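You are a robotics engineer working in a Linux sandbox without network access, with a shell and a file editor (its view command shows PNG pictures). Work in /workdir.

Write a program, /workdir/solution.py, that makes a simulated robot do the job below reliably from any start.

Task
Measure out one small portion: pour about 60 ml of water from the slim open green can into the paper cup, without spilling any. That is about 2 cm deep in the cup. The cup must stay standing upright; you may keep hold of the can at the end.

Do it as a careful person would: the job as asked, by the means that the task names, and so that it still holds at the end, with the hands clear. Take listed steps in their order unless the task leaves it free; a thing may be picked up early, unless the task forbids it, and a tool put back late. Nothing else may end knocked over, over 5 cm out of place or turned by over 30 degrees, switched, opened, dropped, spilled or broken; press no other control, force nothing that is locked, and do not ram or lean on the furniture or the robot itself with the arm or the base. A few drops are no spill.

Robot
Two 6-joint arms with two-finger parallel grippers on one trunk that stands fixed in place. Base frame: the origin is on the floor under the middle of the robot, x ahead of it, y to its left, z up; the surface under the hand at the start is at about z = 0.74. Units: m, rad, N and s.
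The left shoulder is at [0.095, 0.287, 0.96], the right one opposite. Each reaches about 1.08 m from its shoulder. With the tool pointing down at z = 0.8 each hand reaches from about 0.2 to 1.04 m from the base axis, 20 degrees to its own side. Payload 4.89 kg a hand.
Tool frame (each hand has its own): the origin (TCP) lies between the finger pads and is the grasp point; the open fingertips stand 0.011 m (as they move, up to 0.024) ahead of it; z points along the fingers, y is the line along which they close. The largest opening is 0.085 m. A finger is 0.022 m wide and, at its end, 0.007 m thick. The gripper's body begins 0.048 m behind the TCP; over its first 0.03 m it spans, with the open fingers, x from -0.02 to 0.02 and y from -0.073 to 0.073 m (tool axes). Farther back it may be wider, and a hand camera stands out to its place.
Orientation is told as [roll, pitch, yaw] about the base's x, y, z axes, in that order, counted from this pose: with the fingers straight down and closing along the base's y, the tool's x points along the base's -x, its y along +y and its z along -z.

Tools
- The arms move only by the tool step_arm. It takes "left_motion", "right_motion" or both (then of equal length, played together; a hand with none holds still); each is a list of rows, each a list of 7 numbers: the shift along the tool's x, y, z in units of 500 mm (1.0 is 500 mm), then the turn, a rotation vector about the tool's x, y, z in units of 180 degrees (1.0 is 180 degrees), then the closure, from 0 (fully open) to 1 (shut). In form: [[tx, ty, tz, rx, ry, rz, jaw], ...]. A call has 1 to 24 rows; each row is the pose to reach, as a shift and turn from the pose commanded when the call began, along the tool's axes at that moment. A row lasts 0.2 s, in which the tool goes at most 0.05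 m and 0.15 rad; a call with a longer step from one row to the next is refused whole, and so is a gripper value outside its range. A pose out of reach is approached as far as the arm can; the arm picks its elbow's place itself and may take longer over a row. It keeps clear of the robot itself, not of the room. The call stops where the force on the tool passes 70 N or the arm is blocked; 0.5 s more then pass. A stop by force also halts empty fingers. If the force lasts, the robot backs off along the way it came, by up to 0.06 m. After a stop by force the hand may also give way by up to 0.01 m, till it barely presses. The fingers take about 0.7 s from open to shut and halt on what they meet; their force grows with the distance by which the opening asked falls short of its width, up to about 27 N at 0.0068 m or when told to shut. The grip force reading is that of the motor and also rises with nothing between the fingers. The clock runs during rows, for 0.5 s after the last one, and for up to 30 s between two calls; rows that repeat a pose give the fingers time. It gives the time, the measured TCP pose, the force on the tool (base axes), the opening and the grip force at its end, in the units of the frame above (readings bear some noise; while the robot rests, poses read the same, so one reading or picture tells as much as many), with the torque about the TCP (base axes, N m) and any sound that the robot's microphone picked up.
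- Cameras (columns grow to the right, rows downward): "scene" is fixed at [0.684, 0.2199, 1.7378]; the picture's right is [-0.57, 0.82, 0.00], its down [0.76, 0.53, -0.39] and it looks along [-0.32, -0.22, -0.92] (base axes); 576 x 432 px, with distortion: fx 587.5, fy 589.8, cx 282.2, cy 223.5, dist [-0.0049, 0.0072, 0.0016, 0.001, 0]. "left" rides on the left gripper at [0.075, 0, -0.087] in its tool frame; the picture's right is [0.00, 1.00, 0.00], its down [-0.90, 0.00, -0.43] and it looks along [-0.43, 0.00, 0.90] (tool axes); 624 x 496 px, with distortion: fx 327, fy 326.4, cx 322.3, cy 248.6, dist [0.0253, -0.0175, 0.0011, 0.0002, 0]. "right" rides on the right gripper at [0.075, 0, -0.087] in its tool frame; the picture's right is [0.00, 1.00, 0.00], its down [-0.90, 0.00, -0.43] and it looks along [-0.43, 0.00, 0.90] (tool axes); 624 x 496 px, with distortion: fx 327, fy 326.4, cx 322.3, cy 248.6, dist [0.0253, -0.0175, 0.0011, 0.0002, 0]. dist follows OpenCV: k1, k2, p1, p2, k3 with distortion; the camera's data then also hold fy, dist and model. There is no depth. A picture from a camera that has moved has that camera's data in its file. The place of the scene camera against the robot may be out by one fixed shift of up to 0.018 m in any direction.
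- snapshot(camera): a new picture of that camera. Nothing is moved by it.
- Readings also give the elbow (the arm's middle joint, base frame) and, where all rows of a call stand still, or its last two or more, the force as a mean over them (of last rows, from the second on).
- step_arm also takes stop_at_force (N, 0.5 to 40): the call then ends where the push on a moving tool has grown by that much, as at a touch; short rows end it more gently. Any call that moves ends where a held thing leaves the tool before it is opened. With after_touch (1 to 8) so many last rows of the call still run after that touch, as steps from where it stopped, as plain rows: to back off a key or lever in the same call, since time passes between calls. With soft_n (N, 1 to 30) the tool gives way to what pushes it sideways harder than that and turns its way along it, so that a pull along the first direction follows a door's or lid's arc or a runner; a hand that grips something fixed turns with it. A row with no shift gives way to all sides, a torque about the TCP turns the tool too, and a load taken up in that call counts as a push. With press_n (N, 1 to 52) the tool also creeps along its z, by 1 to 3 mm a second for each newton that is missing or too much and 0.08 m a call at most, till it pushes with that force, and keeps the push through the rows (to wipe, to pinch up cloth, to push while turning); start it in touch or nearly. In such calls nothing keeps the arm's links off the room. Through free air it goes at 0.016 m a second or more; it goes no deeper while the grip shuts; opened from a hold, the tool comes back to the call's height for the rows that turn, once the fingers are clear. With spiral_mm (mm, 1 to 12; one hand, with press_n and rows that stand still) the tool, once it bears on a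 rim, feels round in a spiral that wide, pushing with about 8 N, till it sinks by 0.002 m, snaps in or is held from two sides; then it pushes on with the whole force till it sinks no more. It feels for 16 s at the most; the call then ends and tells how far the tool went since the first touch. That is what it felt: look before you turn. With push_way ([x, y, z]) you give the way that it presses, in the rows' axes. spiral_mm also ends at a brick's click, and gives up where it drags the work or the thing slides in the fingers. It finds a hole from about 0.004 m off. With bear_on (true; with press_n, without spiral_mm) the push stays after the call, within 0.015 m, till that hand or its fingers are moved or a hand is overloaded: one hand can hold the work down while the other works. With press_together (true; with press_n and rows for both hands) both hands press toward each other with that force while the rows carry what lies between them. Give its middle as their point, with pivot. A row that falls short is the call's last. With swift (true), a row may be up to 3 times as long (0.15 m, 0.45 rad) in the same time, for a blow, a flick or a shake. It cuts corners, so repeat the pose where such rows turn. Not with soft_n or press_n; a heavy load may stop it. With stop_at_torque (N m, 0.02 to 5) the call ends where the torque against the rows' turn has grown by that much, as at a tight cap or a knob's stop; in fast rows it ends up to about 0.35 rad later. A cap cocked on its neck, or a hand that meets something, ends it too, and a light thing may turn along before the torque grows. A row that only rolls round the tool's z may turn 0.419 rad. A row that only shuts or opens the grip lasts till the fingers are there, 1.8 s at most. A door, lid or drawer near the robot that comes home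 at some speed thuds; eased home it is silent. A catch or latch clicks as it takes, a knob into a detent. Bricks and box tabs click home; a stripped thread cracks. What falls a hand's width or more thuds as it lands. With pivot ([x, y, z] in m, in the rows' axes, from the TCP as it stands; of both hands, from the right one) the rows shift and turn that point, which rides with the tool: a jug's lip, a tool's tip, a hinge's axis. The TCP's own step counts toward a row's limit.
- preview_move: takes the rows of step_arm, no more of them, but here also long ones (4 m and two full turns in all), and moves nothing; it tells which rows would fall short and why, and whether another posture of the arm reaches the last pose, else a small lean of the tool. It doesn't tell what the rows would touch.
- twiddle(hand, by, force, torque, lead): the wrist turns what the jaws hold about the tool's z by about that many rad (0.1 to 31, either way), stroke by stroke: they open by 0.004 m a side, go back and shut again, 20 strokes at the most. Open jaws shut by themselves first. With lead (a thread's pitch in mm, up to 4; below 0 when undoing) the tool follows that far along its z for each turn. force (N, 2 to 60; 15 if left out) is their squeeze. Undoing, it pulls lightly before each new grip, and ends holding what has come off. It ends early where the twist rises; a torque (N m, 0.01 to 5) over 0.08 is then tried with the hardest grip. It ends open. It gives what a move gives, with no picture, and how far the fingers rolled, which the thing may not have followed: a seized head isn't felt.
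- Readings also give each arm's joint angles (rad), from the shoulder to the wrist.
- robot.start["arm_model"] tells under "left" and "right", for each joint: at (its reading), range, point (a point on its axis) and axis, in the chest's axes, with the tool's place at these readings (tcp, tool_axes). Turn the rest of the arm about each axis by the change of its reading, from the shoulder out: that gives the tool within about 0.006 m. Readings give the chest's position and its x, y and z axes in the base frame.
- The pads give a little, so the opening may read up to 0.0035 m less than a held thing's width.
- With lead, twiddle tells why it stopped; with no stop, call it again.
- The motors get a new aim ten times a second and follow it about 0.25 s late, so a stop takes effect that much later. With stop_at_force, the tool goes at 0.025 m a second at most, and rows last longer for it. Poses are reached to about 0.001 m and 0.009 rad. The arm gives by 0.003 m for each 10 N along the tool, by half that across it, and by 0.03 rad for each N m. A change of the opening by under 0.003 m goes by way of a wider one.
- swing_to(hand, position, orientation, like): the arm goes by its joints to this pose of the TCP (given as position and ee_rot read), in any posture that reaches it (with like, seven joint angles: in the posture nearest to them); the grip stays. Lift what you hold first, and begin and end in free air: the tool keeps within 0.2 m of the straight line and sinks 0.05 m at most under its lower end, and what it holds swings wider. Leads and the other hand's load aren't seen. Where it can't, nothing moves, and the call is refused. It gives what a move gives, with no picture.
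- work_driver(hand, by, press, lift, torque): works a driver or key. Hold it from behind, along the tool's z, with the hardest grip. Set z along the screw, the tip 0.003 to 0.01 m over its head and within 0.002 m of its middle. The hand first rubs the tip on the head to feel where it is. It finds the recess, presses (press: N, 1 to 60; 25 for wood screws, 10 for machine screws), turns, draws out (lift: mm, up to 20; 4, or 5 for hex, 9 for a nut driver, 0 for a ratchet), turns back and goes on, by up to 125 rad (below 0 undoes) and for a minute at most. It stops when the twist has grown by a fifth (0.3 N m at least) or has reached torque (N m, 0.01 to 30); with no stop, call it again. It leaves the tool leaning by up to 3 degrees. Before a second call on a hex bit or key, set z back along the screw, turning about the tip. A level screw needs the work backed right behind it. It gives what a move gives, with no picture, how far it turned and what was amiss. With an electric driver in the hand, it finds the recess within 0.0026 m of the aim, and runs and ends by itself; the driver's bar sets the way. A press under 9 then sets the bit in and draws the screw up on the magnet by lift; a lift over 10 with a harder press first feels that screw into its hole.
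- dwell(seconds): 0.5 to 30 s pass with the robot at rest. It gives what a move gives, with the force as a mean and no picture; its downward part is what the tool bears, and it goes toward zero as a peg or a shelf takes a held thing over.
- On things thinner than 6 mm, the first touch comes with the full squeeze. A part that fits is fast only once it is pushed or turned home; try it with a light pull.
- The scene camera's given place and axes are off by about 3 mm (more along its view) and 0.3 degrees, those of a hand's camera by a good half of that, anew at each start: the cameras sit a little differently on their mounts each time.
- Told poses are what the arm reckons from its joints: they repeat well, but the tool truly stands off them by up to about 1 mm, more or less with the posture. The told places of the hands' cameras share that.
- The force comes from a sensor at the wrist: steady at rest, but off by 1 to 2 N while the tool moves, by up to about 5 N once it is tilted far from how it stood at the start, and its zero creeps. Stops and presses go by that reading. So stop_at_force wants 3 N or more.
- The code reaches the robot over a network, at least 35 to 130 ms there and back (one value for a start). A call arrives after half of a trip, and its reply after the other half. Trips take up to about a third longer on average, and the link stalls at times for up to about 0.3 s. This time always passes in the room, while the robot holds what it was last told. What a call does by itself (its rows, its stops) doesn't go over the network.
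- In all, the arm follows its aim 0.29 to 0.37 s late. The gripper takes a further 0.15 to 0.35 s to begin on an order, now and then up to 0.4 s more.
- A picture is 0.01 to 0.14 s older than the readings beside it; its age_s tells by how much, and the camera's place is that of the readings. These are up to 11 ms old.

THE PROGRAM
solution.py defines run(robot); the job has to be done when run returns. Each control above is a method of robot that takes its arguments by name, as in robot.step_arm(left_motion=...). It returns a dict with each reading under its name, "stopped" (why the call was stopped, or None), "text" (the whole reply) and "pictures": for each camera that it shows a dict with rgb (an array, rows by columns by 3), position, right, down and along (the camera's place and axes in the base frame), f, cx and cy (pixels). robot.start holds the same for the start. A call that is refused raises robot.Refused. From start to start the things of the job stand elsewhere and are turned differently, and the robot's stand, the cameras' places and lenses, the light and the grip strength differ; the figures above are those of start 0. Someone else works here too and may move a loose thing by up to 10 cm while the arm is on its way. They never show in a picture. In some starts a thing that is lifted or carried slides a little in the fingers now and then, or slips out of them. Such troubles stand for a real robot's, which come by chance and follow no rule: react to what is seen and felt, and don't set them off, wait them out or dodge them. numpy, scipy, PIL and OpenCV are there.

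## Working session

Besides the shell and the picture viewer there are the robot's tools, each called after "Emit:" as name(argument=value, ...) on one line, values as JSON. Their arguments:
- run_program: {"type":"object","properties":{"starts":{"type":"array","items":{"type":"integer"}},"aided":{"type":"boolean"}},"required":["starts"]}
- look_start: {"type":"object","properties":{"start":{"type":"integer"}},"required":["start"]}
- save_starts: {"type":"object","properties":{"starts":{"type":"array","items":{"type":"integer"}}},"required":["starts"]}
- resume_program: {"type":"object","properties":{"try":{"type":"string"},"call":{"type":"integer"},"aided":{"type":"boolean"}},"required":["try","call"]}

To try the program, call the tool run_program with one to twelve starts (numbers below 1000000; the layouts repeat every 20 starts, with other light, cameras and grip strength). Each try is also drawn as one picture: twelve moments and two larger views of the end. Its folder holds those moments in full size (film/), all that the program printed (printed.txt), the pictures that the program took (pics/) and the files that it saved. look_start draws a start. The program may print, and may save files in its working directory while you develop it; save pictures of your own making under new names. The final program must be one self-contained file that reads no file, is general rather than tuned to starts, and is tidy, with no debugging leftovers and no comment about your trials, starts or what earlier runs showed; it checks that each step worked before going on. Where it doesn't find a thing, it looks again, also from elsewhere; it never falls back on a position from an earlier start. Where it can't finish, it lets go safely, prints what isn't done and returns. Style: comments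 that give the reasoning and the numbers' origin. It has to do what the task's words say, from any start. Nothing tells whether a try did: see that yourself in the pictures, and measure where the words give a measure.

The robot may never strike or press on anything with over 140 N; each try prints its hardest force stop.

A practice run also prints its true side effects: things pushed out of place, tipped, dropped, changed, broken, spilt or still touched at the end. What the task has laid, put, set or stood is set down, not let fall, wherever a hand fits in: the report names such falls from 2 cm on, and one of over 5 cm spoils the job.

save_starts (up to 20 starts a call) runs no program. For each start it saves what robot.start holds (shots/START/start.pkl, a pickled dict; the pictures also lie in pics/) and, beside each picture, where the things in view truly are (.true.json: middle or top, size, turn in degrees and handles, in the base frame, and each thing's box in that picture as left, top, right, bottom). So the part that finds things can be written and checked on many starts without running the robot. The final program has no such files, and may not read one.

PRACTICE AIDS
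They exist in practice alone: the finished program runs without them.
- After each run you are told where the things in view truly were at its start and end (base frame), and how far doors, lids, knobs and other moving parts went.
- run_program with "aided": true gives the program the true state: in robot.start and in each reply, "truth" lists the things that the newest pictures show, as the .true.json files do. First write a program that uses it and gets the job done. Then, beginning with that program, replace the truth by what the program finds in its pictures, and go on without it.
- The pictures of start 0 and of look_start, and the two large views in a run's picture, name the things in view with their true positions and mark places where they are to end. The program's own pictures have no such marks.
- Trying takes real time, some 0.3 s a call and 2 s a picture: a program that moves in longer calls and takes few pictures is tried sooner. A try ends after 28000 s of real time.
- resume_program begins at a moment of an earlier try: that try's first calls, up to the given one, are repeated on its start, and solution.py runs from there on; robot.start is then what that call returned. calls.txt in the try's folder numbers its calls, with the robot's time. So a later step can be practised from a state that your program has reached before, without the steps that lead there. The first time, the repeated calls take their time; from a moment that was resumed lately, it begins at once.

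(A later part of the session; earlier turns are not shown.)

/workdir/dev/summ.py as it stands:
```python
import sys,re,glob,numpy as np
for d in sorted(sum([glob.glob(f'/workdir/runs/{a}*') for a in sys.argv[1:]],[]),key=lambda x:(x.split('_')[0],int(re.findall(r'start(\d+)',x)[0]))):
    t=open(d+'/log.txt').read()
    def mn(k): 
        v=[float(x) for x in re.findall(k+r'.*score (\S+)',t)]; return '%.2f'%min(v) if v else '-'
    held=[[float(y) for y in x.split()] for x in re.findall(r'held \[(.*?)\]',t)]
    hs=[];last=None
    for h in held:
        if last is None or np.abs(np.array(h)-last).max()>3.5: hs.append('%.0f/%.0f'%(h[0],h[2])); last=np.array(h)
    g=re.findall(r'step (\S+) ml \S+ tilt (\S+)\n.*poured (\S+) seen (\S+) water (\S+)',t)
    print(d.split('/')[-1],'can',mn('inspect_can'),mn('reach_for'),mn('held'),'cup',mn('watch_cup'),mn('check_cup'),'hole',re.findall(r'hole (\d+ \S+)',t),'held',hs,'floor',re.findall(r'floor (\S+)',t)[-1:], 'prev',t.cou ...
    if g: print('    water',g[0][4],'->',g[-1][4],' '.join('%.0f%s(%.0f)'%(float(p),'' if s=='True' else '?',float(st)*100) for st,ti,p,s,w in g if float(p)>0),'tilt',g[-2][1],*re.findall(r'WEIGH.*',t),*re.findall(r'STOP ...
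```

Emit:
run_program(starts=[1,3,4,6,9,12,13,14,17,19])

```text
start 1: the program crashed; ended at 94 s after 76 calls; force stops 0; side effects: none; picture: runs/009_start1/film.png
truly, at the start (base frame, m): open slim can middle [0.664, -0.08, 0.817], turned -143.0 degrees; paper cup middle [0.437, 0.236, 0.796], turned -170.0 degrees; back sanitizer bottle pump middle [0.529, 0.37, 0.942], slid to -0.0 (shut 0.0, open 0.013); front sanitizer bottle pump middle [0.5, 0.461, 0.95], slid to -0.0 (shut 0.0, open 0.013); back sanitizer bottle middle [0.533, 0.371, 0.831], turned -160.0 degrees; front sanitizer bottle middle [0.497, 0.459, 0.835], turned 172.0 degrees; space key middle [0.639, -0.001, 0.754], slid to 0.0 (shut 0.0, open 0.003); second alt key middle [0.698, -0.041, 0.754], slid to 0.0 (shut 0.0, open 0.003); system key middle [0.718, -0.055, 0.754], slid to 0.0 (shut 0.0, open 0.003); alt key middle [0.58, 0.039, 0.754], slid to 0.0 (shut 0.0, open 0.003); letter n key middle [0.664, 0.005, 0.755], slid to 0.0 (shut 0.0, open 0.003); letter b key middle [0.648, 0.016, 0.755], slid to 0.0 (shut 0.0, open 0.003); letter m key middle [0.679, -0.006, 0.755], slid to 0.0 (shut 0.0, open 0.003); letter v key middle [0.632, 0.026, 0.755], slid to 0.0 (shut 0.0, open 0.003); comma key middle [0.695, -0.016, 0.755], slid to 0.0 (shut 0.0, open 0.003); letter c key middle [0.617, 0.037, 0.755], slid to 0.0 (shut 0.0, open 0.003)
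truly, at the end (base frame, m): open slim can middle [0.603, -0.122, 0.82], turned -143.0 degrees; paper cup middle [0.437, 0.236, 0.796], turned -170.0 degrees; second alt key middle [0.698, -0.041, 0.754], slid to 0.0 (shut 0.0, open 0.003); space key middle [0.639, -0.001, 0.754], slid to 0.0 (shut 0.0, open 0.003); system key middle [0.718, -0.055, 0.754], slid to 0.0 (shut 0.0, open 0.003); letter m key middle [0.679, -0.006, 0.755], slid to 0.0 (shut 0.0, open 0.003); comma key middle [0.695, -0.016, 0.755], slid to 0.0 (shut 0.0, open 0.003); letter n key middle [0.664, 0.005, 0.755], slid to 0.0 (shut 0.0, open 0.003); point key middle [0.711, -0.027, 0.755], slid to 0.0 (shut 0.0, open 0.003); menu key middle [0.737, -0.068, 0.754], slid to 0.0 (shut 0.0, open 0.003); letter b key middle [0.648, 0.016, 0.755], slid to 0.0 (shut 0.0, open 0.003); slash key middle [0.726, -0.038, 0.755], slid to 0.0 (shut 0.0, open 0.003); letter v key middle [0.632, 0.026, 0.755], slid to 0.0 (shut 0.0, open 0.003); letter k key middle [0.698, 0.005, 0.756], slid to 0.0 (shut 0.0, open 0.003); letter j key middle [0.682, 0.015, 0.756], slid to 0.0 (shut 0.0, open 0.003); letter l key middle [0.714, -0.006, 0.756], slid to 0.0 (shut 0.0, open 0.003)
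truly, parts that move: back sanitizer bottle pump slides from 0 (shut) to 13 (open) mm: -0 at the start, -0 to -0 on the way, -0 at the end; front sanitizer bottle pump slides from 0 (shut) to 13 (open) mm: -0 at the start, -0 to -0 on the way, -0 at the end; space key slides from 0 (shut) to 3 (open) mm: 0 at the start, 0 to 0 on the way, 0 at the end; second alt key slides from 0 (shut) to 3 (open) mm: 0 at the start, 0 to 0 on the way, 0 at the end; system key slides from 0 (shut) to 3 (open) mm: 0 at the start, 0 to 0 on the way, 0 at the end; alt key slides from 0 (shut) to 3 (open) mm: 0 at the start, 0 to 0 on the way, 0 at the end; letter n key slides from 0 (shut) to 3 (open) mm: 0 at the start, 0 to 0 on the way, 0 at the end; letter b key slides from 0 (shut) to 3 (open) mm: 0 at the start, 0 to 0 on the way, 0 at the end
The can slid in the fingers: taking it anew.
The can slid in the fingers: taking it anew.
Not done: about 0 of 60 ml are poured, and something lies in the can's place.
The can could not be put back: something lies in the can's place.
Traceback (most recent call last):
  File "solution.py", line 848, in run
    h = _S['job'].right; full = _W[-1]; empty = _W[-2]; w = []
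        ~~^^^^^^^
KeyError: 'job'

start 3: the program ran to its end; ended at 131 s after 101 calls; force stops 0; side effects: none; picture: runs/009_start3/film.png
truly, at the start (base frame, m): open slim can middle [0.714, -0.08, 0.817], turned -143.0 degrees; paper cup middle [0.39, -0.059, 0.796], turned 170.0 degrees; back sanitizer bottle pump middle [0.579, 0.37, 0.942], slid to -0.0 (shut 0.0, open 0.013); front sanitizer bottle pump middle [0.55, 0.461, 0.95], slid to -0.0 (shut 0.0, open 0.013); back sanitizer bottle middle [0.583, 0.371, 0.831], turned -160.0 degrees; tick key middle [0.632, 0.13, 0.758], slid to 0.0 (shut 0.0, open 0.003); tab key middle [0.625, 0.111, 0.757], slid to 0.0 (shut 0.0, open 0.003); escape key middle [0.644, 0.148, 0.759], slid to 0.0 (shut 0.0, open 0.003); caps key middle [0.616, 0.094, 0.756], slid to 0.0 (shut 0.0, open 0.003); one key middle [0.648, 0.119, 0.758], slid to 0.0 (shut 0.0, open 0.003); shift key middle [0.61, 0.076, 0.755], slid to 0.0 (shut 0.0, open 0.003); control key middle [0.591, 0.066, 0.754], slid to 0.0 (shut 0.0, open 0.003); letter q key middle [0.645, 0.098, 0.757], slid to 0.0 (shut 0.0, open 0.003); letter a key middle [0.638, 0.08, 0.756], slid to 0.0 (shut 0.0, open 0.003); two key middle [0.663, 0.108, 0.758], slid to 0.0 (shut 0.0, open 0.003); function one key middle [0.676, 0.126, 0.759], slid to 0.0 (shut 0.0, open 0.003)
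truly, at the end (base frame, m): open slim can middle [0.505, -0.214, 0.882], turned -150.0 degrees; paper cup middle [0.39, -0.059, 0.796], turned 170.0 degrees; chair left armrest middle [0.545, -0.454, 0.752], slid to 0.065 (shut 0.0, open 0.07); space key middle [0.689, -0.001, 0.754], slid to 0.0 (shut 0.0, open 0.003); alt key middle [0.63, 0.039, 0.754], slid to 0.0 (shut 0.0, open 0.003); function key middle [0.611, 0.052, 0.754], slid to 0.0 (shut 0.0, open 0.003); control key middle [0.591, 0.066, 0.754], slid to 0.0 (shut 0.0, open 0.003); second alt key middle [0.748, -0.041, 0.754], slid to 0.0 (shut 0.0, open 0.003); letter c key middle [0.667, 0.037, 0.755], slid to 0.0 (shut 0.0, open 0.003); letter v key middle [0.682, 0.026, 0.755], slid to 0.0 (shut 0.0, open 0.003); letter x key middle [0.651, 0.048, 0.755], slid to 0.0 (shut 0.0, open 0.003); letter b key middle [0.698, 0.016, 0.755], slid to 0.0 (shut 0.0, open 0.003); letter z key middle [0.635, 0.058, 0.755], slid to 0.0 (shut 0.0, open 0.003); letter n key middle [0.714, 0.005, 0.755], slid to 0.0 (shut 0.0, open 0.003); letter m key middle [0.729, -0.006, 0.755], slid to 0.0 (shut 0.0, open 0.003); system key middle [0.768, -0.055, 0.754], slid to 0.0 (shut 0.0, open 0.003)
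truly, parts that move: back sanitizer bottle pump slides from 0 (shut) to 13 (open) mm: -0 at the start, -0 to -0 on the way, -0 at the end; front sanitizer bottle pump slides from 0 (shut) to 13 (open) mm: -0 at the start, -0 to -0 on the way, -0 at the end; tick key slides from 0 (shut) to 3 (open) mm: 0 at the start, 0 to 0 on the way, 0 at the end; tab key slides from 0 (shut) to 3 (open) mm: 0 at the start, 0 to 0 on the way, 0 at the end; escape key slides from 0 (shut) to 3 (open) mm: 0 at the start, 0 to 0 on the way, 0 at the end; caps key slides from 0 (shut) to 3 (open) mm: 0 at the start, 0 to 0 on the way, 0 at the end; one key slides from 0 (shut) to 3 (open) mm: 0 at the start, 0 to 0 on the way, 0 at the end; shift key slides from 0 (shut) to 3 (open) mm: 0 at the start, 0 to 0 on the way, 0 at the end
Poured about 62 ml, going by the water line.

start 4: the program crashed; ended at 52 s after 40 calls; force stops 0; side effects: none; picture: runs/009_start4/film.png
truly, at the start (base frame, m): open slim can middle [0.664, -0.03, 0.817], turned -143.0 degrees; paper cup middle [0.325, 0.07, 0.796], turned -55.0 degrees; back sanitizer bottle pump middle [0.529, 0.42, 0.942], slid to -0.0 (shut 0.0, open 0.013); front sanitizer bottle pump middle [0.5, 0.511, 0.95], slid to -0.0 (shut 0.0, open 0.013); back sanitizer bottle middle [0.533, 0.421, 0.831], turned -160.0 degrees; marker cap middle [0.53, 0.319, 0.75], turned 46.0 degrees; marker middle [0.564, 0.285, 0.749], turned 46.0 degrees; escape key middle [0.594, 0.198, 0.759], slid to 0.0 (shut 0.0, open 0.003); tick key middle [0.582, 0.18, 0.758], slid to 0.0 (shut 0.0, open 0.003); front sanitizer bottle middle [0.497, 0.509, 0.835], turned 172.0 degrees; tab key middle [0.575, 0.161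, 0.757], slid to 0.0 (shut 0.0, open 0.003); one key middle [0.598, 0.169, 0.758], slid to 0.0 (shut 0.0, open 0.003); caps key middle [0.566, 0.144, 0.756], slid to 0.0 (shut 0.0, open 0.003); function one key middle [0.626, 0.176, 0.759], slid to 0.0 (shut 0.0, open 0.003); letter q key middle [0.595, 0.148, 0.757], slid to 0.0 (shut 0.0, open 0.003); two key middle [0.613, 0.158, 0.758], slid to 0.0 (shut 0.0, open 0.003)
truly, at the end (base frame, m): open slim can middle [0.653, -0.035, 0.818], turned -144.0 degrees; paper cup middle [0.325, 0.07, 0.796], turned -55.0 degrees; second alt key middle [0.698, 0.009, 0.754], slid to 0.0 (shut 0.0, open 0.003); system key middle [0.718, -0.005, 0.754], slid to 0.0 (shut 0.0, open 0.003); comma key middle [0.695, 0.034, 0.755], slid to 0.0 (shut 0.0, open 0.003); point key middle [0.711, 0.023, 0.755], slid to 0.0 (shut 0.0, open 0.003); letter m key middle [0.679, 0.044, 0.755], slid to 0.0 (shut 0.0, open 0.003); space key middle [0.639, 0.049, 0.754], slid to 0.0 (shut 0.0, open 0.003); menu key middle [0.737, -0.018, 0.754], slid to 0.0 (shut 0.0, open 0.003); slash key middle [0.726, 0.012, 0.755], slid to 0.0 (shut 0.0, open 0.003); letter n key middle [0.664, 0.055, 0.755], slid to 0.0 (shut 0.0, open 0.003); letter l key middle [0.714, 0.044, 0.756], slid to 0.0 (shut 0.0, open 0.003); letter k key middle [0.698, 0.055, 0.756], slid to 0.0 (shut 0.0, open 0.003); letter b key middle [0.648, 0.066, 0.755], slid to 0.0 (shut 0.0, open 0.003); semicolon key middle [0.729, 0.033, 0.756], slid to 0.0 (shut 0.0, open 0.003); letter j key middle [0.682, 0.065, 0.756], slid to 0.0 (shut 0.0, open 0.003)
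truly, parts that move: back sanitizer bottle pump slides from 0 (shut) to 13 (open) mm: -0 at the start, -0 to -0 on the way, -0 at the end; front sanitizer bottle pump slides from 0 (shut) to 13 (open) mm: -0 at the start, -0 to -0 on the way, -0 at the end; escape key slides from 0 (shut) to 3 (open) mm: 0 at the start, 0 to 0 on the way, 0 at the end; tick key slides from 0 (shut) to 3 (open) mm: 0 at the start, 0 to 0 on the way, 0 at the end; tab key slides from 0 (shut) to 3 (open) mm: 0 at the start, 0 to 0 on the way, 0 at the end; one key slides from 0 (shut) to 3 (open) mm: 0 at the start, 0 to 0 on the way, 0 at the end; caps key slides from 0 (shut) to 3 (open) mm: 0 at the start, 0 to 0 on the way, 0 at the end; function one key slides from 0 (shut) to 3 (open) mm: 0 at the start, 0 to 0 on the way, 0 at the end
The can slid in the fingers: taking it anew.
Not done: about 0 of 60 ml are poured, and something lies in the can's place.
The can could not be put back: something lies in the can's place.
Traceback (most recent call last):
  File "solution.py", line 848, in run
    h = _S['job'].right; full = _W[-1]; empty = _W[-2]; w = []
        ~~^^^^^^^
KeyError: 'job'

start 6: the program ran to its end; ended at 133 s after 101 calls; force stops 0; side effects: none; picture: runs/009_start6/film.png
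truly, at the start (base frame, m): open slim can middle [0.664, -0.029, 0.817], turned -143.0 degrees; paper cup middle [0.226, 0.085, 0.796], turned -175.0 degrees; back sanitizer bottle pump middle [0.529, 0.42, 0.942], slid to -0.0 (shut 0.0, open 0.013); front sanitizer bottle pump middle [0.5, 0.512, 0.95], slid to -0.0 (shut 0.0, open 0.013); back sanitizer bottle middle [0.532, 0.422, 0.831], turned -160.0 degrees; marker cap middle [0.53, 0.319, 0.75], turned 46.0 degrees; front sanitizer bottle middle [0.497, 0.509, 0.835], turned 172.0 degrees; marker middle [0.563, 0.285, 0.749], turned 46.0 degrees; escape key middle [0.594, 0.198, 0.759], slid to 0.0 (shut 0.0, open 0.003); tick key middle [0.582, 0.18, 0.758], slid to 0.0 (shut 0.0, open 0.003); tab key middle [0.575, 0.162, 0.757], slid to 0.0 (shut 0.0, open 0.003); one key middle [0.597, 0.169, 0.758], slid to 0.0 (shut 0.0, open 0.003); caps key middle [0.566, 0.144, 0.756], slid to 0.0 (shut 0.0, open 0.003); function one key middle [0.626, 0.177, 0.759], slid to 0.0 (shut 0.0, open 0.003); letter q key middle [0.595, 0.148, 0.757], slid to 0.0 (shut 0.0, open 0.003); two key middle [0.613, 0.158, 0.758], slid to 0.0 (shut 0.0, open 0.003)
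truly, at the end (base frame, m): open slim can middle [0.398, 0.004, 0.882], turned -123.0 degrees; paper cup middle [0.226, 0.085, 0.796], turned -175.0 degrees; control key middle [0.541, 0.116, 0.754], slid to 0.0 (shut 0.0, open 0.003); function key middle [0.561, 0.102, 0.754], slid to 0.0 (shut 0.0, open 0.003); alt key middle [0.58, 0.089, 0.754], slid to 0.0 (shut 0.0, open 0.003); shift key middle [0.56, 0.126, 0.755], slid to 0.0 (shut 0.0, open 0.003); letter z key middle [0.585, 0.109, 0.755], slid to 0.0 (shut 0.0, open 0.003); caps key middle [0.566, 0.144, 0.756], slid to 0.0 (shut 0.0, open 0.003); letter x key middle [0.601, 0.098, 0.755], slid to 0.0 (shut 0.0, open 0.003); letter a key middle [0.588, 0.13, 0.756], slid to 0.0 (shut 0.0, open 0.003); letter c key middle [0.617, 0.087, 0.755], slid to 0.0 (shut 0.0, open 0.003); letter s key middle [0.604, 0.119, 0.756], slid to 0.0 (shut 0.0, open 0.003); tab key middle [0.575, 0.162, 0.757], slid to 0.0 (shut 0.0, open 0.003); letter q key middle [0.595, 0.148, 0.757], slid to 0.0 (shut 0.0, open 0.003); letter d key middle [0.619, 0.108, 0.756], slid to 0.0 (shut 0.0, open 0.003); letter v key middle [0.632, 0.077, 0.755], slid to 0.0 (shut 0.0, open 0.003)
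truly, parts that move: back sanitizer bottle pump slides from 0 (shut) to 13 (open) mm: -0 at the start, -0 to -0 on the way, -0 at the end; front sanitizer bottle pump slides from 0 (shut) to 13 (open) mm: -0 at the start, -0 to -0 on the way, -0 at the end; escape key slides from 0 (shut) to 3 (open) mm: 0 at the start, 0 to 0 on the way, 0 at the end; tick key slides from 0 (shut) to 3 (open) mm: 0 at the start, 0 to 0 on the way, 0 at the end; tab key slides from 0 (shut) to 3 (open) mm: 0 at the start, 0 to 0 on the way, 0 at the end; one key slides from 0 (shut) to 3 (open) mm: 0 at the start, 0 to 0 on the way, 0 at the end; caps key slides from 0 (shut) to 3 (open) mm: 0 at the start, 0 to 0 on the way, 0 at the end; function one key slides from 0 (shut) to 3 (open) mm: 0 at the start, 0 to 0 on the way, 0 at the end
Poured about 61 ml, going by the water line.

start 9: the program crashed; ended at 165 s after 152 calls; force stops 0; side effects: none; picture: runs/009_start9/film.png
truly, at the start (base frame, m): open slim can middle [0.714, -0.08, 0.817], turned -143.0 degrees; paper cup middle [0.41, -0.011, 0.796], turned 87.0 degrees; back sanitizer bottle pump middle [0.579, 0.37, 0.942], slid to -0.0 (shut 0.0, open 0.013); back sanitizer bottle middle [0.583, 0.371, 0.831], turned -160.0 degrees; tick key middle [0.632, 0.13, 0.758], slid to 0.0 (shut 0.0, open 0.003); escape key middle [0.644, 0.148, 0.759], slid to 0.0 (shut 0.0, open 0.003); tab key middle [0.625, 0.111, 0.757], slid to 0.0 (shut 0.0, open 0.003); marker cap middle [0.58, 0.269, 0.75], turned 46.0 degrees; caps key middle [0.616, 0.094, 0.756], slid to 0.0 (shut 0.0, open 0.003); marker middle [0.614, 0.235, 0.749], turned 46.0 degrees; one key middle [0.648, 0.119, 0.758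], slid to 0.0 (shut 0.0, open 0.003); shift key middle [0.61, 0.076, 0.755], slid to 0.0 (shut 0.0, open 0.003); control key middle [0.591, 0.066, 0.754], slid to 0.0 (shut 0.0, open 0.003); letter q key middle [0.645, 0.098, 0.757], slid to 0.0 (shut 0.0, open 0.003); two key middle [0.663, 0.108, 0.758], slid to 0.0 (shut 0.0, open 0.003); letter a key middle [0.638, 0.08, 0.756], slid to 0.0 (shut 0.0, open 0.003)
truly, at the end (base frame, m): open slim can middle [0.661, -0.097, 0.817], turned -142.0 degrees; paper cup middle [0.41, -0.011, 0.796], turned 87.0 degrees; space key middle [0.689, -0.001, 0.754], slid to 0.0 (shut 0.0, open 0.003); second alt key middle [0.748, -0.041, 0.754], slid to 0.0 (shut 0.0, open 0.003); system key middle [0.768, -0.055, 0.754], slid to 0.0 (shut 0.0, open 0.003); letter m key middle [0.729, -0.006, 0.755], slid to 0.0 (shut 0.0, open 0.003); letter n key middle [0.714, 0.005, 0.755], slid to 0.0 (shut 0.0, open 0.003); comma key middle [0.745, -0.016, 0.755], slid to 0.0 (shut 0.0, open 0.003); letter b key middle [0.698, 0.016, 0.755], slid to 0.0 (shut 0.0, open 0.003); point key middle [0.761, -0.027, 0.755], slid to 0.0 (shut 0.0, open 0.003); letter v key middle [0.682, 0.026, 0.755], slid to 0.0 (shut 0.0, open 0.003); menu key middle [0.787, -0.068, 0.754], slid to 0.0 (shut 0.0, open 0.003); slash key middle [0.776, -0.038, 0.755], slid to 0.0 (shut 0.0, open 0.003); letter j key middle [0.732, 0.015, 0.756], slid to 0.0 (shut 0.0, open 0.003); letter k key middle [0.748, 0.005, 0.756], slid to 0.0 (shut 0.0, open 0.003); letter c key middle [0.667, 0.037, 0.755], slid to 0.0 (shut 0.0, open 0.003)
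truly, parts that move: back sanitizer bottle pump slides from 0 (shut) to 13 (open) mm: -0 at the start, -0 to -0 on the way, -0 at the end; tick key slides from 0 (shut) to 3 (open) mm: 0 at the start, 0 to 0 on the way, 0 at the end; escape key slides from 0 (shut) to 3 (open) mm: 0 at the start, 0 to 0 on the way, 0 at the end; tab key slides from 0 (shut) to 3 (open) mm: 0 at the start, 0 to 0 on the way, 0 at the end; caps key slides from 0 (shut) to 3 (open) mm: 0 at the start, 0 to 0 on the way, 0 at the end; one key slides from 0 (shut) to 3 (open) mm: 0 at the start, 0 to 0 on the way, 0 at the end; shift key slides from 0 (shut) to 3 (open) mm: 0 at the start, 0 to 0 on the way, 0 at the end; control key slides from 0 (shut) to 3 (open) mm: 0 at the start, 0 to 0 on the way, 0 at the end
The can slid in the fingers: taking it anew.
The can slid in the fingers: taking it anew.
The can slid in the fingers: taking it anew.
The can slid in the fingers: taking it anew.
Not done: about 0 of 60 ml are poured, and the right arm was stopped (stopped in row 10 (right hand): the held thing left the tool; the commanded pose is now the measured one).
Traceback (most recent call last):
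  File "solution.py", line 848, in run
    h = _S['job'].right; full = _W[-1]; empty = _W[-2]; w = []
        ~~^^^^^^^
KeyError: 'job'

start 12: the program ran to its end; ended at 136 s after 111 calls; force stops 0; side effects: none; picture: runs/009_start12/film.png
truly, at the start (base frame, m): open slim can middle [0.664, -0.03, 0.817], turned -143.0 degrees; paper cup middle [0.402, 0.25, 0.796], turned 99.0 degrees; back sanitizer bottle pump middle [0.529, 0.42, 0.942], slid to -0.0 (shut 0.0, open 0.013); front sanitizer bottle pump middle [0.5, 0.511, 0.95], slid to -0.0 (shut 0.0, open 0.013); back sanitizer bottle middle [0.533, 0.421, 0.831], turned -160.0 degrees; front sanitizer bottle middle [0.497, 0.509, 0.835], turned 172.0 degrees; space key middle [0.639, 0.049, 0.754], slid to 0.0 (shut 0.0, open 0.003); second alt key middle [0.698, 0.009, 0.754], slid to 0.0 (shut 0.0, open 0.003); system key middle [0.718, -0.005, 0.754], slid to 0.0 (shut 0.0, open 0.003); letter n key middle [0.664, 0.055, 0.755], slid to 0.0 (shut 0.0, open 0.003); letter m key middle [0.679, 0.044, 0.755], slid to 0.0 (shut 0.0, open 0.003); letter b key middle [0.648, 0.066, 0.755], slid to 0.0 (shut 0.0, open 0.003); alt key middle [0.58, 0.089, 0.754], slid to 0.0 (shut 0.0, open 0.003); comma key middle [0.695, 0.034, 0.755], slid to 0.0 (shut 0.0, open 0.003); letter v key middle [0.632, 0.076, 0.755], slid to 0.0 (shut 0.0, open 0.003); point key middle [0.711, 0.023, 0.755], slid to 0.0 (shut 0.0, open 0.003)
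truly, at the end (base frame, m): open slim can middle [0.517, 0.096, 0.882], turned -147.0 degrees; paper cup middle [0.402, 0.25, 0.796], turned 99.0 degrees; control key middle [0.541, 0.116, 0.754], slid to 0.0 (shut 0.0, open 0.003); function key middle [0.561, 0.102, 0.754], slid to 0.0 (shut 0.0, open 0.003); shift key middle [0.56, 0.126, 0.755], slid to 0.0 (shut 0.0, open 0.003); alt key middle [0.58, 0.089, 0.754], slid to 0.0 (shut 0.0, open 0.003); caps key middle [0.566, 0.144, 0.756], slid to 0.0 (shut 0.0, open 0.003); letter z key middle [0.585, 0.109, 0.755], slid to 0.0 (shut 0.0, open 0.003); letter a key middle [0.588, 0.13, 0.756], slid to 0.0 (shut 0.0, open 0.003); letter x key middle [0.601, 0.098, 0.755], slid to 0.0 (shut 0.0, open 0.003); tab key middle [0.575, 0.161, 0.757], slid to 0.0 (shut 0.0, open 0.003); letter s key middle [0.604, 0.119, 0.756], slid to 0.0 (shut 0.0, open 0.003); letter q key middle [0.595, 0.148, 0.757], slid to 0.0 (shut 0.0, open 0.003); letter w key middle [0.61, 0.137, 0.757], slid to 0.0 (shut 0.0, open 0.003); letter c key middle [0.617, 0.087, 0.755], slid to 0.0 (shut 0.0, open 0.003); letter d key middle [0.619, 0.108, 0.756], slid to 0.0 (shut 0.0, open 0.003)
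truly, parts that move: back sanitizer bottle pump slides from 0 (shut) to 13 (open) mm: -0 at the start, -0 to -0 on the way, -0 at the end; front sanitizer bottle pump slides from 0 (shut) to 13 (open) mm: -0 at the start, -0 to -0 on the way, -0 at the end; space key slides from 0 (shut) to 3 (open) mm: 0 at the start, 0 to 0 on the way, 0 at the end; second alt key slides from 0 (shut) to 3 (open) mm: 0 at the start, 0 to 0 on the way, 0 at the end; system key slides from 0 (shut) to 3 (open) mm: 0 at the start, 0 to 0 on the way, 0 at the end; letter n key slides from 0 (shut) to 3 (open) mm: 0 at the start, 0 to 0 on the way, 0 at the end; letter m key slides from 0 (shut) to 3 (open) mm: 0 at the start, 0 to 0 on the way, 0 at the end; letter b key slides from 0 (shut) to 3 (open) mm: 0 at the start, 0 to 0 on the way, 0 at the end
Poured about 61 ml, going by weight and tilt alone; no water line was seen.

start 13: the program crashed; ended at 355 s after 377 calls; force stops 0; side effects: none; picture: runs/009_start13/film.png
truly, at the start (base frame, m): open slim can middle [0.664, -0.08, 0.817], turned -143.0 degrees; paper cup middle [0.442, 0.116, 0.796], turned 175.0 degrees; back sanitizer bottle pump middle [0.529, 0.37, 0.942], slid to -0.0 (shut 0.0, open 0.013); front sanitizer bottle pump middle [0.5, 0.461, 0.95], slid to -0.0 (shut 0.0, open 0.013); back sanitizer bottle middle [0.533, 0.371, 0.831], turned -160.0 degrees; front sanitizer bottle middle [0.497, 0.459, 0.835], turned 172.0 degrees; left mouse button middle [0.881, -0.265, 0.773], slid to 0.0 (shut 0.0, open 0.001); mouse pad middle [0.845, -0.344, 0.741], turned -71.0 degrees; mouse wheel middle [0.893, -0.264, 0.768], turned to -0.0 degrees (shut 0.0, open 360.0); marker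 cap middle [0.53, 0.269, 0.75], turned 46.0 degrees; right mouse button middle [0.904, -0.267, 0.773], slid to 0.0 (shut 0.0, open 0.001); memory stick middle [0.817, -0.172, 0.744], turned -123.0 degrees; computer mouse middle [0.89, -0.293, 0.76], turned -5.0 degrees; chair left armrest middle [0.495, -0.454, 0.752], slid to 0.065 (shut 0.0, open 0.07); marker middle [0.564, 0.235, 0.749], turned 46.0 degrees; down key middle [0.795, -0.107, 0.754], slid to 0.0 (shut 0.0, open 0.003)
truly, at the end (base frame, m): open slim can middle [0.597, -0.127, 0.817], turned -145.0 degrees; paper cup middle [0.442, 0.116, 0.796], turned 175.0 degrees; back sanitizer bottle pump middle [0.529, 0.37, 0.942], slid to -0.0 (shut 0.0, open 0.013); control key middle [0.541, 0.066, 0.754], slid to 0.0 (shut 0.0, open 0.003); caps key middle [0.566, 0.094, 0.756], slid to 0.0 (shut 0.0, open 0.003); shift key middle [0.56, 0.076, 0.755], slid to 0.0 (shut 0.0, open 0.003); tab key middle [0.575, 0.111, 0.757], slid to 0.0 (shut 0.0, open 0.003); tick key middle [0.582, 0.13, 0.758], slid to 0.0 (shut 0.0, open 0.003); function key middle [0.561, 0.052, 0.754], slid to 0.0 (shut 0.0, open 0.003); escape key middle [0.594, 0.148, 0.759], slid to 0.0 (shut 0.0, open 0.003); one key middle [0.598, 0.119, 0.758], slid to 0.0 (shut 0.0, open 0.003); letter a key middle [0.588, 0.08, 0.756], slid to 0.0 (shut 0.0, open 0.003); letter q key middle [0.595, 0.098, 0.757], slid to 0.0 (shut 0.0, open 0.003); letter z key middle [0.585, 0.059, 0.755], slid to 0.0 (shut 0.0, open 0.003); alt key middle [0.58, 0.039, 0.754], slid to 0.0 (shut 0.0, open 0.003); marker cap middle [0.53, 0.269, 0.75], turned 46.0 degrees
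truly, parts that move: back sanitizer bottle pump slides from 0 (shut) to 13 (open) mm: -0 at the start, -0 to -0 on the way, -0 at the end; front sanitizer bottle pump slides from 0 (shut) to 13 (open) mm: -0 at the start, -0 to -0 on the way, -0 at the end; left mouse button slides from 0 (shut) to 1 (open) mm: 0 at the start, 0 to 0 on the way, 0 at the end; mouse wheel turns from 0 (shut) to 360 (open) degrees: -0 at the start, -0 to -0 on the way, -0 at the end; right mouse button slides from 0 (shut) to 1 (open) mm: 0 at the start, 0 to 0 on the way, 0 at the end; chair left armrest slides from 0 (shut) to 70 (open) mm: 65 at the start, 65 to 65 on the way, 65 at the end; down key slides from 0 (shut) to 3 (open) mm: 0 at the start, 0 to 0 on the way, 0 at the end; right key slides from 0 (shut) to 3 (open) mm: 0 at the start, 0 to 0 on the way, 0 at the end
The can slid in the fingers: taking it anew.
The can slid in the fingers: taking it anew.
Not done: about 0 of 60 ml are poured, and the can could not be taken with its hole to the side.
Traceback (most recent call last):
  File "solution.py", line 848, in run
    h = _S['job'].right; full = _W[-1]; empty = _W[-2]; w = []
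        ~~^^^^^^^
KeyError: 'job'

start 14: the program crashed; ended at 261 s after 263 calls; force stops 0; side effects: none; picture: runs/009_start14/film.png
truly, at the start (base frame, m): open slim can middle [0.664, -0.03, 0.817], turned -143.0 degrees; paper cup middle [0.236, 0.267, 0.796], turned -135.0 degrees; back sanitizer bottle pump middle [0.529, 0.42, 0.942], slid to -0.0 (shut 0.0, open 0.013); front sanitizer bottle pump middle [0.5, 0.511, 0.95], slid to -0.0 (shut 0.0, open 0.013); back sanitizer bottle middle [0.533, 0.421, 0.831], turned -160.0 degrees; front sanitizer bottle middle [0.497, 0.509, 0.835], turned 172.0 degrees; marker cap middle [0.53, 0.319, 0.75], turned 46.0 degrees; marker middle [0.564, 0.285, 0.749], turned 46.0 degrees; escape key middle [0.594, 0.198, 0.759], slid to 0.0 (shut 0.0, open 0.003); tick key middle [0.582, 0.18, 0.758], slid to 0.0 (shut 0.0, open 0.003); tab key middle [0.575, 0.161, 0.757], slid to 0.0 (shut 0.0, open 0.003); one key middle [0.598, 0.169, 0.758], slid to 0.0 (shut 0.0, open 0.003); plastic fork middle [0.636, 0.238, 0.744], turned 138.0 degrees; function one key middle [0.626, 0.176, 0.759], slid to 0.0 (shut 0.0, open 0.003); caps key middle [0.566, 0.144, 0.756], slid to 0.0 (shut 0.0, open 0.003); two key middle [0.613, 0.158, 0.758], slid to 0.0 (shut 0.0, open 0.003)
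truly, at the end (base frame, m): open slim can middle [0.573, -0.096, 0.817], turned -154.0 degrees; paper cup middle [0.236, 0.267, 0.796], turned -135.0 degrees; space key middle [0.639, 0.049, 0.754], slid to 0.0 (shut 0.0, open 0.003); alt key middle [0.58, 0.089, 0.754], slid to 0.0 (shut 0.0, open 0.003); back sanitizer bottle pump middle [0.529, 0.42, 0.942], slid to -0.0 (shut 0.0, open 0.013); function key middle [0.561, 0.102, 0.754], slid to 0.0 (shut 0.0, open 0.003); second alt key middle [0.698, 0.009, 0.754], slid to 0.0 (shut 0.0, open 0.003); letter v key middle [0.632, 0.076, 0.755], slid to 0.0 (shut 0.0, open 0.003); letter b key middle [0.648, 0.066, 0.755], slid to 0.0 (shut 0.0, open 0.003); letter c key middle [0.617, 0.087, 0.755], slid to 0.0 (shut 0.0, open 0.003); letter n key middle [0.664, 0.055, 0.755], slid to 0.0 (shut 0.0, open 0.003); letter x key middle [0.601, 0.098, 0.755], slid to 0.0 (shut 0.0, open 0.003); control key middle [0.541, 0.116, 0.754], slid to 0.0 (shut 0.0, open 0.003); letter m key middle [0.679, 0.044, 0.755], slid to 0.0 (shut 0.0, open 0.003); system key middle [0.718, -0.005, 0.754], slid to 0.0 (shut 0.0, open 0.003); letter z key middle [0.585, 0.109, 0.755], slid to 0.0 (shut 0.0, open 0.003)
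truly, parts that move: back sanitizer bottle pump slides from 0 (shut) to 13 (open) mm: -0 at the start, -0 to -0 on the way, -0 at the end; front sanitizer bottle pump slides from 0 (shut) to 13 (open) mm: -0 at the start, -0 to -0 on the way, -0 at the end; escape key slides from 0 (shut) to 3 (open) mm: 0 at the start, 0 to 0 on the way, 0 at the end; tick key slides from 0 (shut) to 3 (open) mm: 0 at the start, 0 to 0 on the way, 0 at the end; tab key slides from 0 (shut) to 3 (open) mm: 0 at the start, 0 to 0 on the way, 0 at the end; one key slides from 0 (shut) to 3 (open) mm: 0 at the start, 0 to 0 on the way, 0 at the end; function one key slides from 0 (shut) to 3 (open) mm: 0 at the start, 0 to 0 on the way, 0 at the end; caps key slides from 0 (shut) to 3 (open) mm: 0 at the start, 0 to 0 on the way, 0 at the end
The can slid in the fingers: taking it anew.
The can slid in the fingers: taking it anew.
The can slid in the fingers: taking it anew.
Not done: about 0 of 60 ml are poured, and the can could not be taken with its hole to the side.
Traceback (most recent call last):
  File "solution.py", line 848, in run
    h = _S['job'].right; full = _W[-1]; empty = _W[-2]; w = []
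        ~~^^^^^^^
KeyError: 'job'

start 17: the program ran to its end; ended at 493 s after 400 calls; force stops 0; side effects: none; picture: runs/009_start17/film.png
truly, at the start (base frame, m): open slim can middle [0.664, -0.03, 0.817], turned -143.0 degrees; paper cup middle [0.412, -0.007, 0.796], turned 96.0 degrees; back sanitizer bottle pump middle [0.529, 0.42, 0.942], slid to -0.0 (shut 0.0, open 0.013); front sanitizer bottle pump middle [0.5, 0.511, 0.95], slid to -0.0 (shut 0.0, open 0.013); back sanitizer bottle middle [0.533, 0.421, 0.831], turned -160.0 degrees; escape key middle [0.594, 0.198, 0.759], slid to 0.0 (shut 0.0, open 0.003); marker cap middle [0.53, 0.319, 0.75], turned 46.0 degrees; tick key middle [0.582, 0.18, 0.758], slid to 0.0 (shut 0.0, open 0.003); marker middle [0.564, 0.285, 0.749], turned 46.0 degrees; tab key middle [0.575, 0.161, 0.757], slid to 0.0 (shut 0.0, open 0.003); one key middle [0.598, 0.169, 0.758], slid to 0.0 (shut 0.0, open 0.003); caps key middle [0.566, 0.144, 0.756], slid to 0.0 (shut 0.0, open 0.003); letter q key middle [0.595, 0.148, 0.757], slid to 0.0 (shut 0.0, open 0.003); function one key middle [0.626, 0.176, 0.759], slid to 0.0 (shut 0.0, open 0.003); two key middle [0.613, 0.158, 0.758], slid to 0.0 (shut 0.0, open 0.003); shift key middle [0.56, 0.126, 0.755], slid to 0.0 (shut 0.0, open 0.003)
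truly, at the end (base frame, m): open slim can middle [0.517, -0.168, 0.882], turned -143.0 degrees; paper cup middle [0.412, -0.007, 0.796], turned 96.0 degrees; space key middle [0.639, 0.049, 0.754], slid to 0.0 (shut 0.0, open 0.003); second alt key middle [0.698, 0.009, 0.754], slid to 0.0 (shut 0.0, open 0.003); chair left armrest middle [0.495, -0.404, 0.752], slid to 0.065 (shut 0.0, open 0.07); system key middle [0.718, -0.005, 0.754], slid to 0.0 (shut 0.0, open 0.003); menu key middle [0.737, -0.018, 0.754], slid to 0.0 (shut 0.0, open 0.003); letter n key middle [0.664, 0.055, 0.755], slid to 0.0 (shut 0.0, open 0.003); letter m key middle [0.679, 0.044, 0.755], slid to 0.0 (shut 0.0, open 0.003); alt key middle [0.58, 0.089, 0.754], slid to 0.0 (shut 0.0, open 0.003); letter b key middle [0.648, 0.066, 0.755], slid to 0.0 (shut 0.0, open 0.003); comma key middle [0.695, 0.034, 0.755], slid to 0.0 (shut 0.0, open 0.003); letter v key middle [0.632, 0.076, 0.755], slid to 0.0 (shut 0.0, open 0.003); control key middle [0.541, 0.116, 0.754], slid to 0.0 (shut 0.0, open 0.003); point key middle [0.711, 0.023, 0.755], slid to 0.0 (shut 0.0, open 0.003); letter c key middle [0.617, 0.087, 0.755], slid to 0.0 (shut 0.0, open 0.003)
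truly, parts that move: back sanitizer bottle pump slides from 0 (shut) to 13 (open) mm: -0 at the start, -0 to -0 on the way, -0 at the end; front sanitizer bottle pump slides from 0 (shut) to 13 (open) mm: -0 at the start, -0 to -0 on the way, -0 at the end; escape key slides from 0 (shut) to 3 (open) mm: 0 at the start, 0 to 0 on the way, 0 at the end; tick key slides from 0 (shut) to 3 (open) mm: 0 at the start, 0 to 0 on the way, 0 at the end; tab key slides from 0 (shut) to 3 (open) mm: 0 at the start, 0 to 0 on the way, 0 at the end; one key slides from 0 (shut) to 3 (open) mm: 0 at the start, 0 to 0 on the way, 0 at the end; caps key slides from 0 (shut) to 3 (open) mm: 0 at the start, 0 to 0 on the way, 0 at the end; letter q key slides from 0 (shut) to 3 (open) mm: 0 at the start, 0 to 0 on the way, 0 at the end
The can slid in the fingers: taking it anew.
The can slid in the fingers: taking it anew.
The can slid in the fingers: taking it anew.
The can slid in the fingers: taking it anew.
The can slid in the fingers: taking it anew.
The can slid in the fingers: taking it anew.
Poured about 59 ml, going by the water line.

start 19: the program ran to its end; ended at 136 s after 101 calls; force stops 0; side effects: none; picture: runs/009_start19/film.png
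truly, at the start (base frame, m): open slim can middle [0.714, -0.029, 0.817], turned -143.0 degrees; paper cup middle [0.392, 0.318, 0.796], turned 157.0 degrees; back sanitizer bottle pump middle [0.579, 0.42, 0.942], slid to -0.0 (shut 0.0, open 0.013); front sanitizer bottle pump middle [0.55, 0.512, 0.95], slid to -0.0 (shut 0.0, open 0.013); back sanitizer bottle middle [0.582, 0.422, 0.831], turned -160.0 degrees; front sanitizer bottle middle [0.547, 0.509, 0.835], turned 172.0 degrees; marker cap middle [0.58, 0.319, 0.75], turned 46.0 degrees; marker middle [0.613, 0.285, 0.749], turned 46.0 degrees; escape key middle [0.644, 0.198, 0.759], slid to 0.0 (shut 0.0, open 0.003); tick key middle [0.632, 0.18, 0.758], slid to 0.0 (shut 0.0, open 0.003); plastic fork middle [0.686, 0.238, 0.744], turned 139.0 degrees; one key middle [0.647, 0.169, 0.758], slid to 0.0 (shut 0.0, open 0.003); function one key middle [0.676, 0.177, 0.759], slid to 0.0 (shut 0.0, open 0.003); tab key middle [0.625, 0.162, 0.757], slid to 0.0 (shut 0.0, open 0.003); two key middle [0.663, 0.158, 0.758], slid to 0.0 (shut 0.0, open 0.003); function two key middle [0.691, 0.166, 0.759], slid to 0.0 (shut 0.0, open 0.003)
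truly, at the end (base frame, m): open slim can middle [0.513, 0.167, 0.882], turned -153.0 degrees; paper cup middle [0.392, 0.318, 0.796], turned 157.0 degrees; control key middle [0.591, 0.116, 0.754], slid to 0.0 (shut 0.0, open 0.003); shift key middle [0.61, 0.126, 0.755], slid to 0.0 (shut 0.0, open 0.003); caps key middle [0.616, 0.144, 0.756], slid to 0.0 (shut 0.0, open 0.003); tab key middle [0.625, 0.162, 0.757], slid to 0.0 (shut 0.0, open 0.003); function key middle [0.611, 0.102, 0.754], slid to 0.0 (shut 0.0, open 0.003); tick key middle [0.632, 0.18, 0.758], slid to 0.0 (shut 0.0, open 0.003); letter a key middle [0.638, 0.13, 0.756], slid to 0.0 (shut 0.0, open 0.003); letter q key middle [0.645, 0.148, 0.757], slid to 0.0 (shut 0.0, open 0.003); escape key middle [0.644, 0.198, 0.759], slid to 0.0 (shut 0.0, open 0.003); one key middle [0.647, 0.169, 0.758], slid to 0.0 (shut 0.0, open 0.003); letter z key middle [0.635, 0.109, 0.755], slid to 0.0 (shut 0.0, open 0.003); alt key middle [0.63, 0.089, 0.754], slid to 0.0 (shut 0.0, open 0.003); letter s key middle [0.654, 0.119, 0.756], slid to 0.0 (shut 0.0, open 0.003); two key middle [0.663, 0.158, 0.758], slid to 0.0 (shut 0.0, open 0.003)
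truly, parts that move: back sanitizer bottle pump slides from 0 (shut) to 13 (open) mm: -0 at the start, -0 to -0 on the way, -0 at the end; front sanitizer bottle pump slides from 0 (shut) to 13 (open) mm: -0 at the start, -0 to -0 on the way, -0 at the end; escape key slides from 0 (shut) to 3 (open) mm: 0 at the start, 0 to 0 on the way, 0 at the end; tick key slides from 0 (shut) to 3 (open) mm: 0 at the start, 0 to 0 on the way, 0 at the end; one key slides from 0 (shut) to 3 (open) mm: 0 at the start, 0 to 0 on the way, 0 at the end; function one key slides from 0 (shut) to 3 (open) mm: 0 at the start, 0 to 0 on the way, 0 at the end; tab key slides from 0 (shut) to 3 (open) mm: 0 at the start, 0 to 0 on the way, 0 at the end; two key slides from 0 (shut) to 3 (open) mm: 0 at the start, 0 to 0 on the way, 0 at the end
Poured about 61 ml, going by the water line.
```

```bash
cd /workdir/dev; python3 summ.py 009 | cut -c1-520
```

```text
009_start1 can 0.44 0.46 0.38 cup 0.75 0.74 hole ['136 0.67', '137 0.45'] held ['75/-19', '72/19', '62/7'] floor [] prev 0
009_start3 can 0.41 0.57 0.66 cup 0.77 0.65 hole ['134 0.64'] held ['74/-10'] floor ['-1.0'] prev 0
    water 96.6 -> 125.7 12(4) 15(4) 43(8) 54(8) 54(8) 58(8) 62(8) 62(9) tilt 84.66 WEIGH held-empty 110.6 lost 61.1 [55. 69. 59.]
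009_start4 can 0.46 0.47 0.33 cup 0.76 0.75 hole ['137 0.56'] held ['73/-5', '36/5'] floor [] prev 0
009_start6 can 0.44 0.55 0.64 cup 0.72 0.67 hole ['136 0.64'] held ['74/-7'] floor ['1.0'] prev 0
    water 100.9 -> 125.6 12(7) 13(4) 34(6) 52(6) 58(7) 58(7) 62(7) 61(8) tilt 84.65 WEIGH held-empty 114.9 lost 102.5 [110.  96. 102.]
009_start9 can 0.45 0.50 0.30 cup 0.70 0.76 hole ['134 0.68', '131 0.73', '131 0.45', '137 0.51'] held ['37/-7', '60/9', '31/8', '75/-15', '35/13'] floor [] prev 0
009_start12 can 0.46 0.57 0.66 cup 0.78 0.68 hole ['136 0.67'] held ['74/-7'] floor ['-0.7'] prev 0
    water 85.5 -> 85.5 3?(7) 15?(7) 27?(7) 39?(8) 50?(8) 55?(7) 58?(7) 61?(8) 61?(8) tilt 89.44 WEIGH held-empty 99.5 lost 107.1 [105. 107. 109.]
009_start13 can 0.44 0.38 0.41 cup 0.79 0.77 hole ['131 0.69', '133 0.67', '132 0.69', '131 0.69', '131 0.67', '131 0.67', '130 0.70', '130 0.69', '137 0.40', '134 0.38', '125 0.49', '135 0.37', '128 0.47', '137 0.39', '121 0.45', '136 0.37', '122 0.47', '135 0.39', '127 0.41', '135 0.41', '136 0.37', '130 0.42', '138 0.36', '129 0.46', '137 0.38', '126 0.46', '137 0.37', '129 0.48', '137 0.36', '122 0.44'] held ['74/-19', '76/18', '75/-14', '78/11'] floor [] prev 0
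009_start14 can 0.42 0.35 0.42 cup 0.56 - hole ['135 0.65', '128 0.65', '132 0.64', '128 0.66', '132 0.41', '134 0.45', '128 0.46', '128 0.44', '127 0.49', '128 0.47', '127 0.45', '126 0.49', '128 0.46', '125 0.45', '127 0.48'] held ['78/9'] floor [] prev 0
009_start17 can 0.44 0.39 0.37 cup 0.71 0.67 hole ['135 0.43', '133 0.40', '140 0.39', '132 0.82', '138 0.34', '136 0.44', '133 0.37', '130 0.43', '135 0.34', '124 0.55', '137 0.34', '128 0.71'] held ['33/-16', '76/-13', '76/-19', '74/19', '75/-18', '68/19', '76/-17', '74/-12', '75/-18', '72/17', '75/-20', '76/4', '76/-16', '68/17', '75/-17', '75/-9', '75/-18', '74/-14', '76/-18', '75/-11', '76/-17'] floor ['-1.0'] prev 0
    water 97.0 -> 125.1 16(4) 33(6) 55(8) 13?(8) 57(8) 56(8) 57(8) 56(8) 58(8) 59(8) 59(8) tilt 84.18 WEIGH held-empty 64.9 lost 7.9 [ 6. 19. -1.] STOP stopped in row 8 (right hand): the force on the tool changed by as much as was asked; the commanded pose now lies on the row's line, as far along as the tool got [0.6704, -0.025, 0.8615] STOP stopped in row 13 (right hand): the force on the tool changed by as much as was asked; the commanded pose now lies on the row's line, as far along as the tool got [0.6324, -0.0
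009_start19 can 0.45 0.42 0.60 cup 0.73 0.65 hole ['137 0.61'] held ['73/-1'] floor ['-1.5'] prev 0
    water 106.6 -> 127.0 3?(5) 24(6) 36(5) 58(8) 62(7) 61(8) tilt 84.58 WEIGH held-empty 120.6 lost 63.8 [66. 62. 63.]
```

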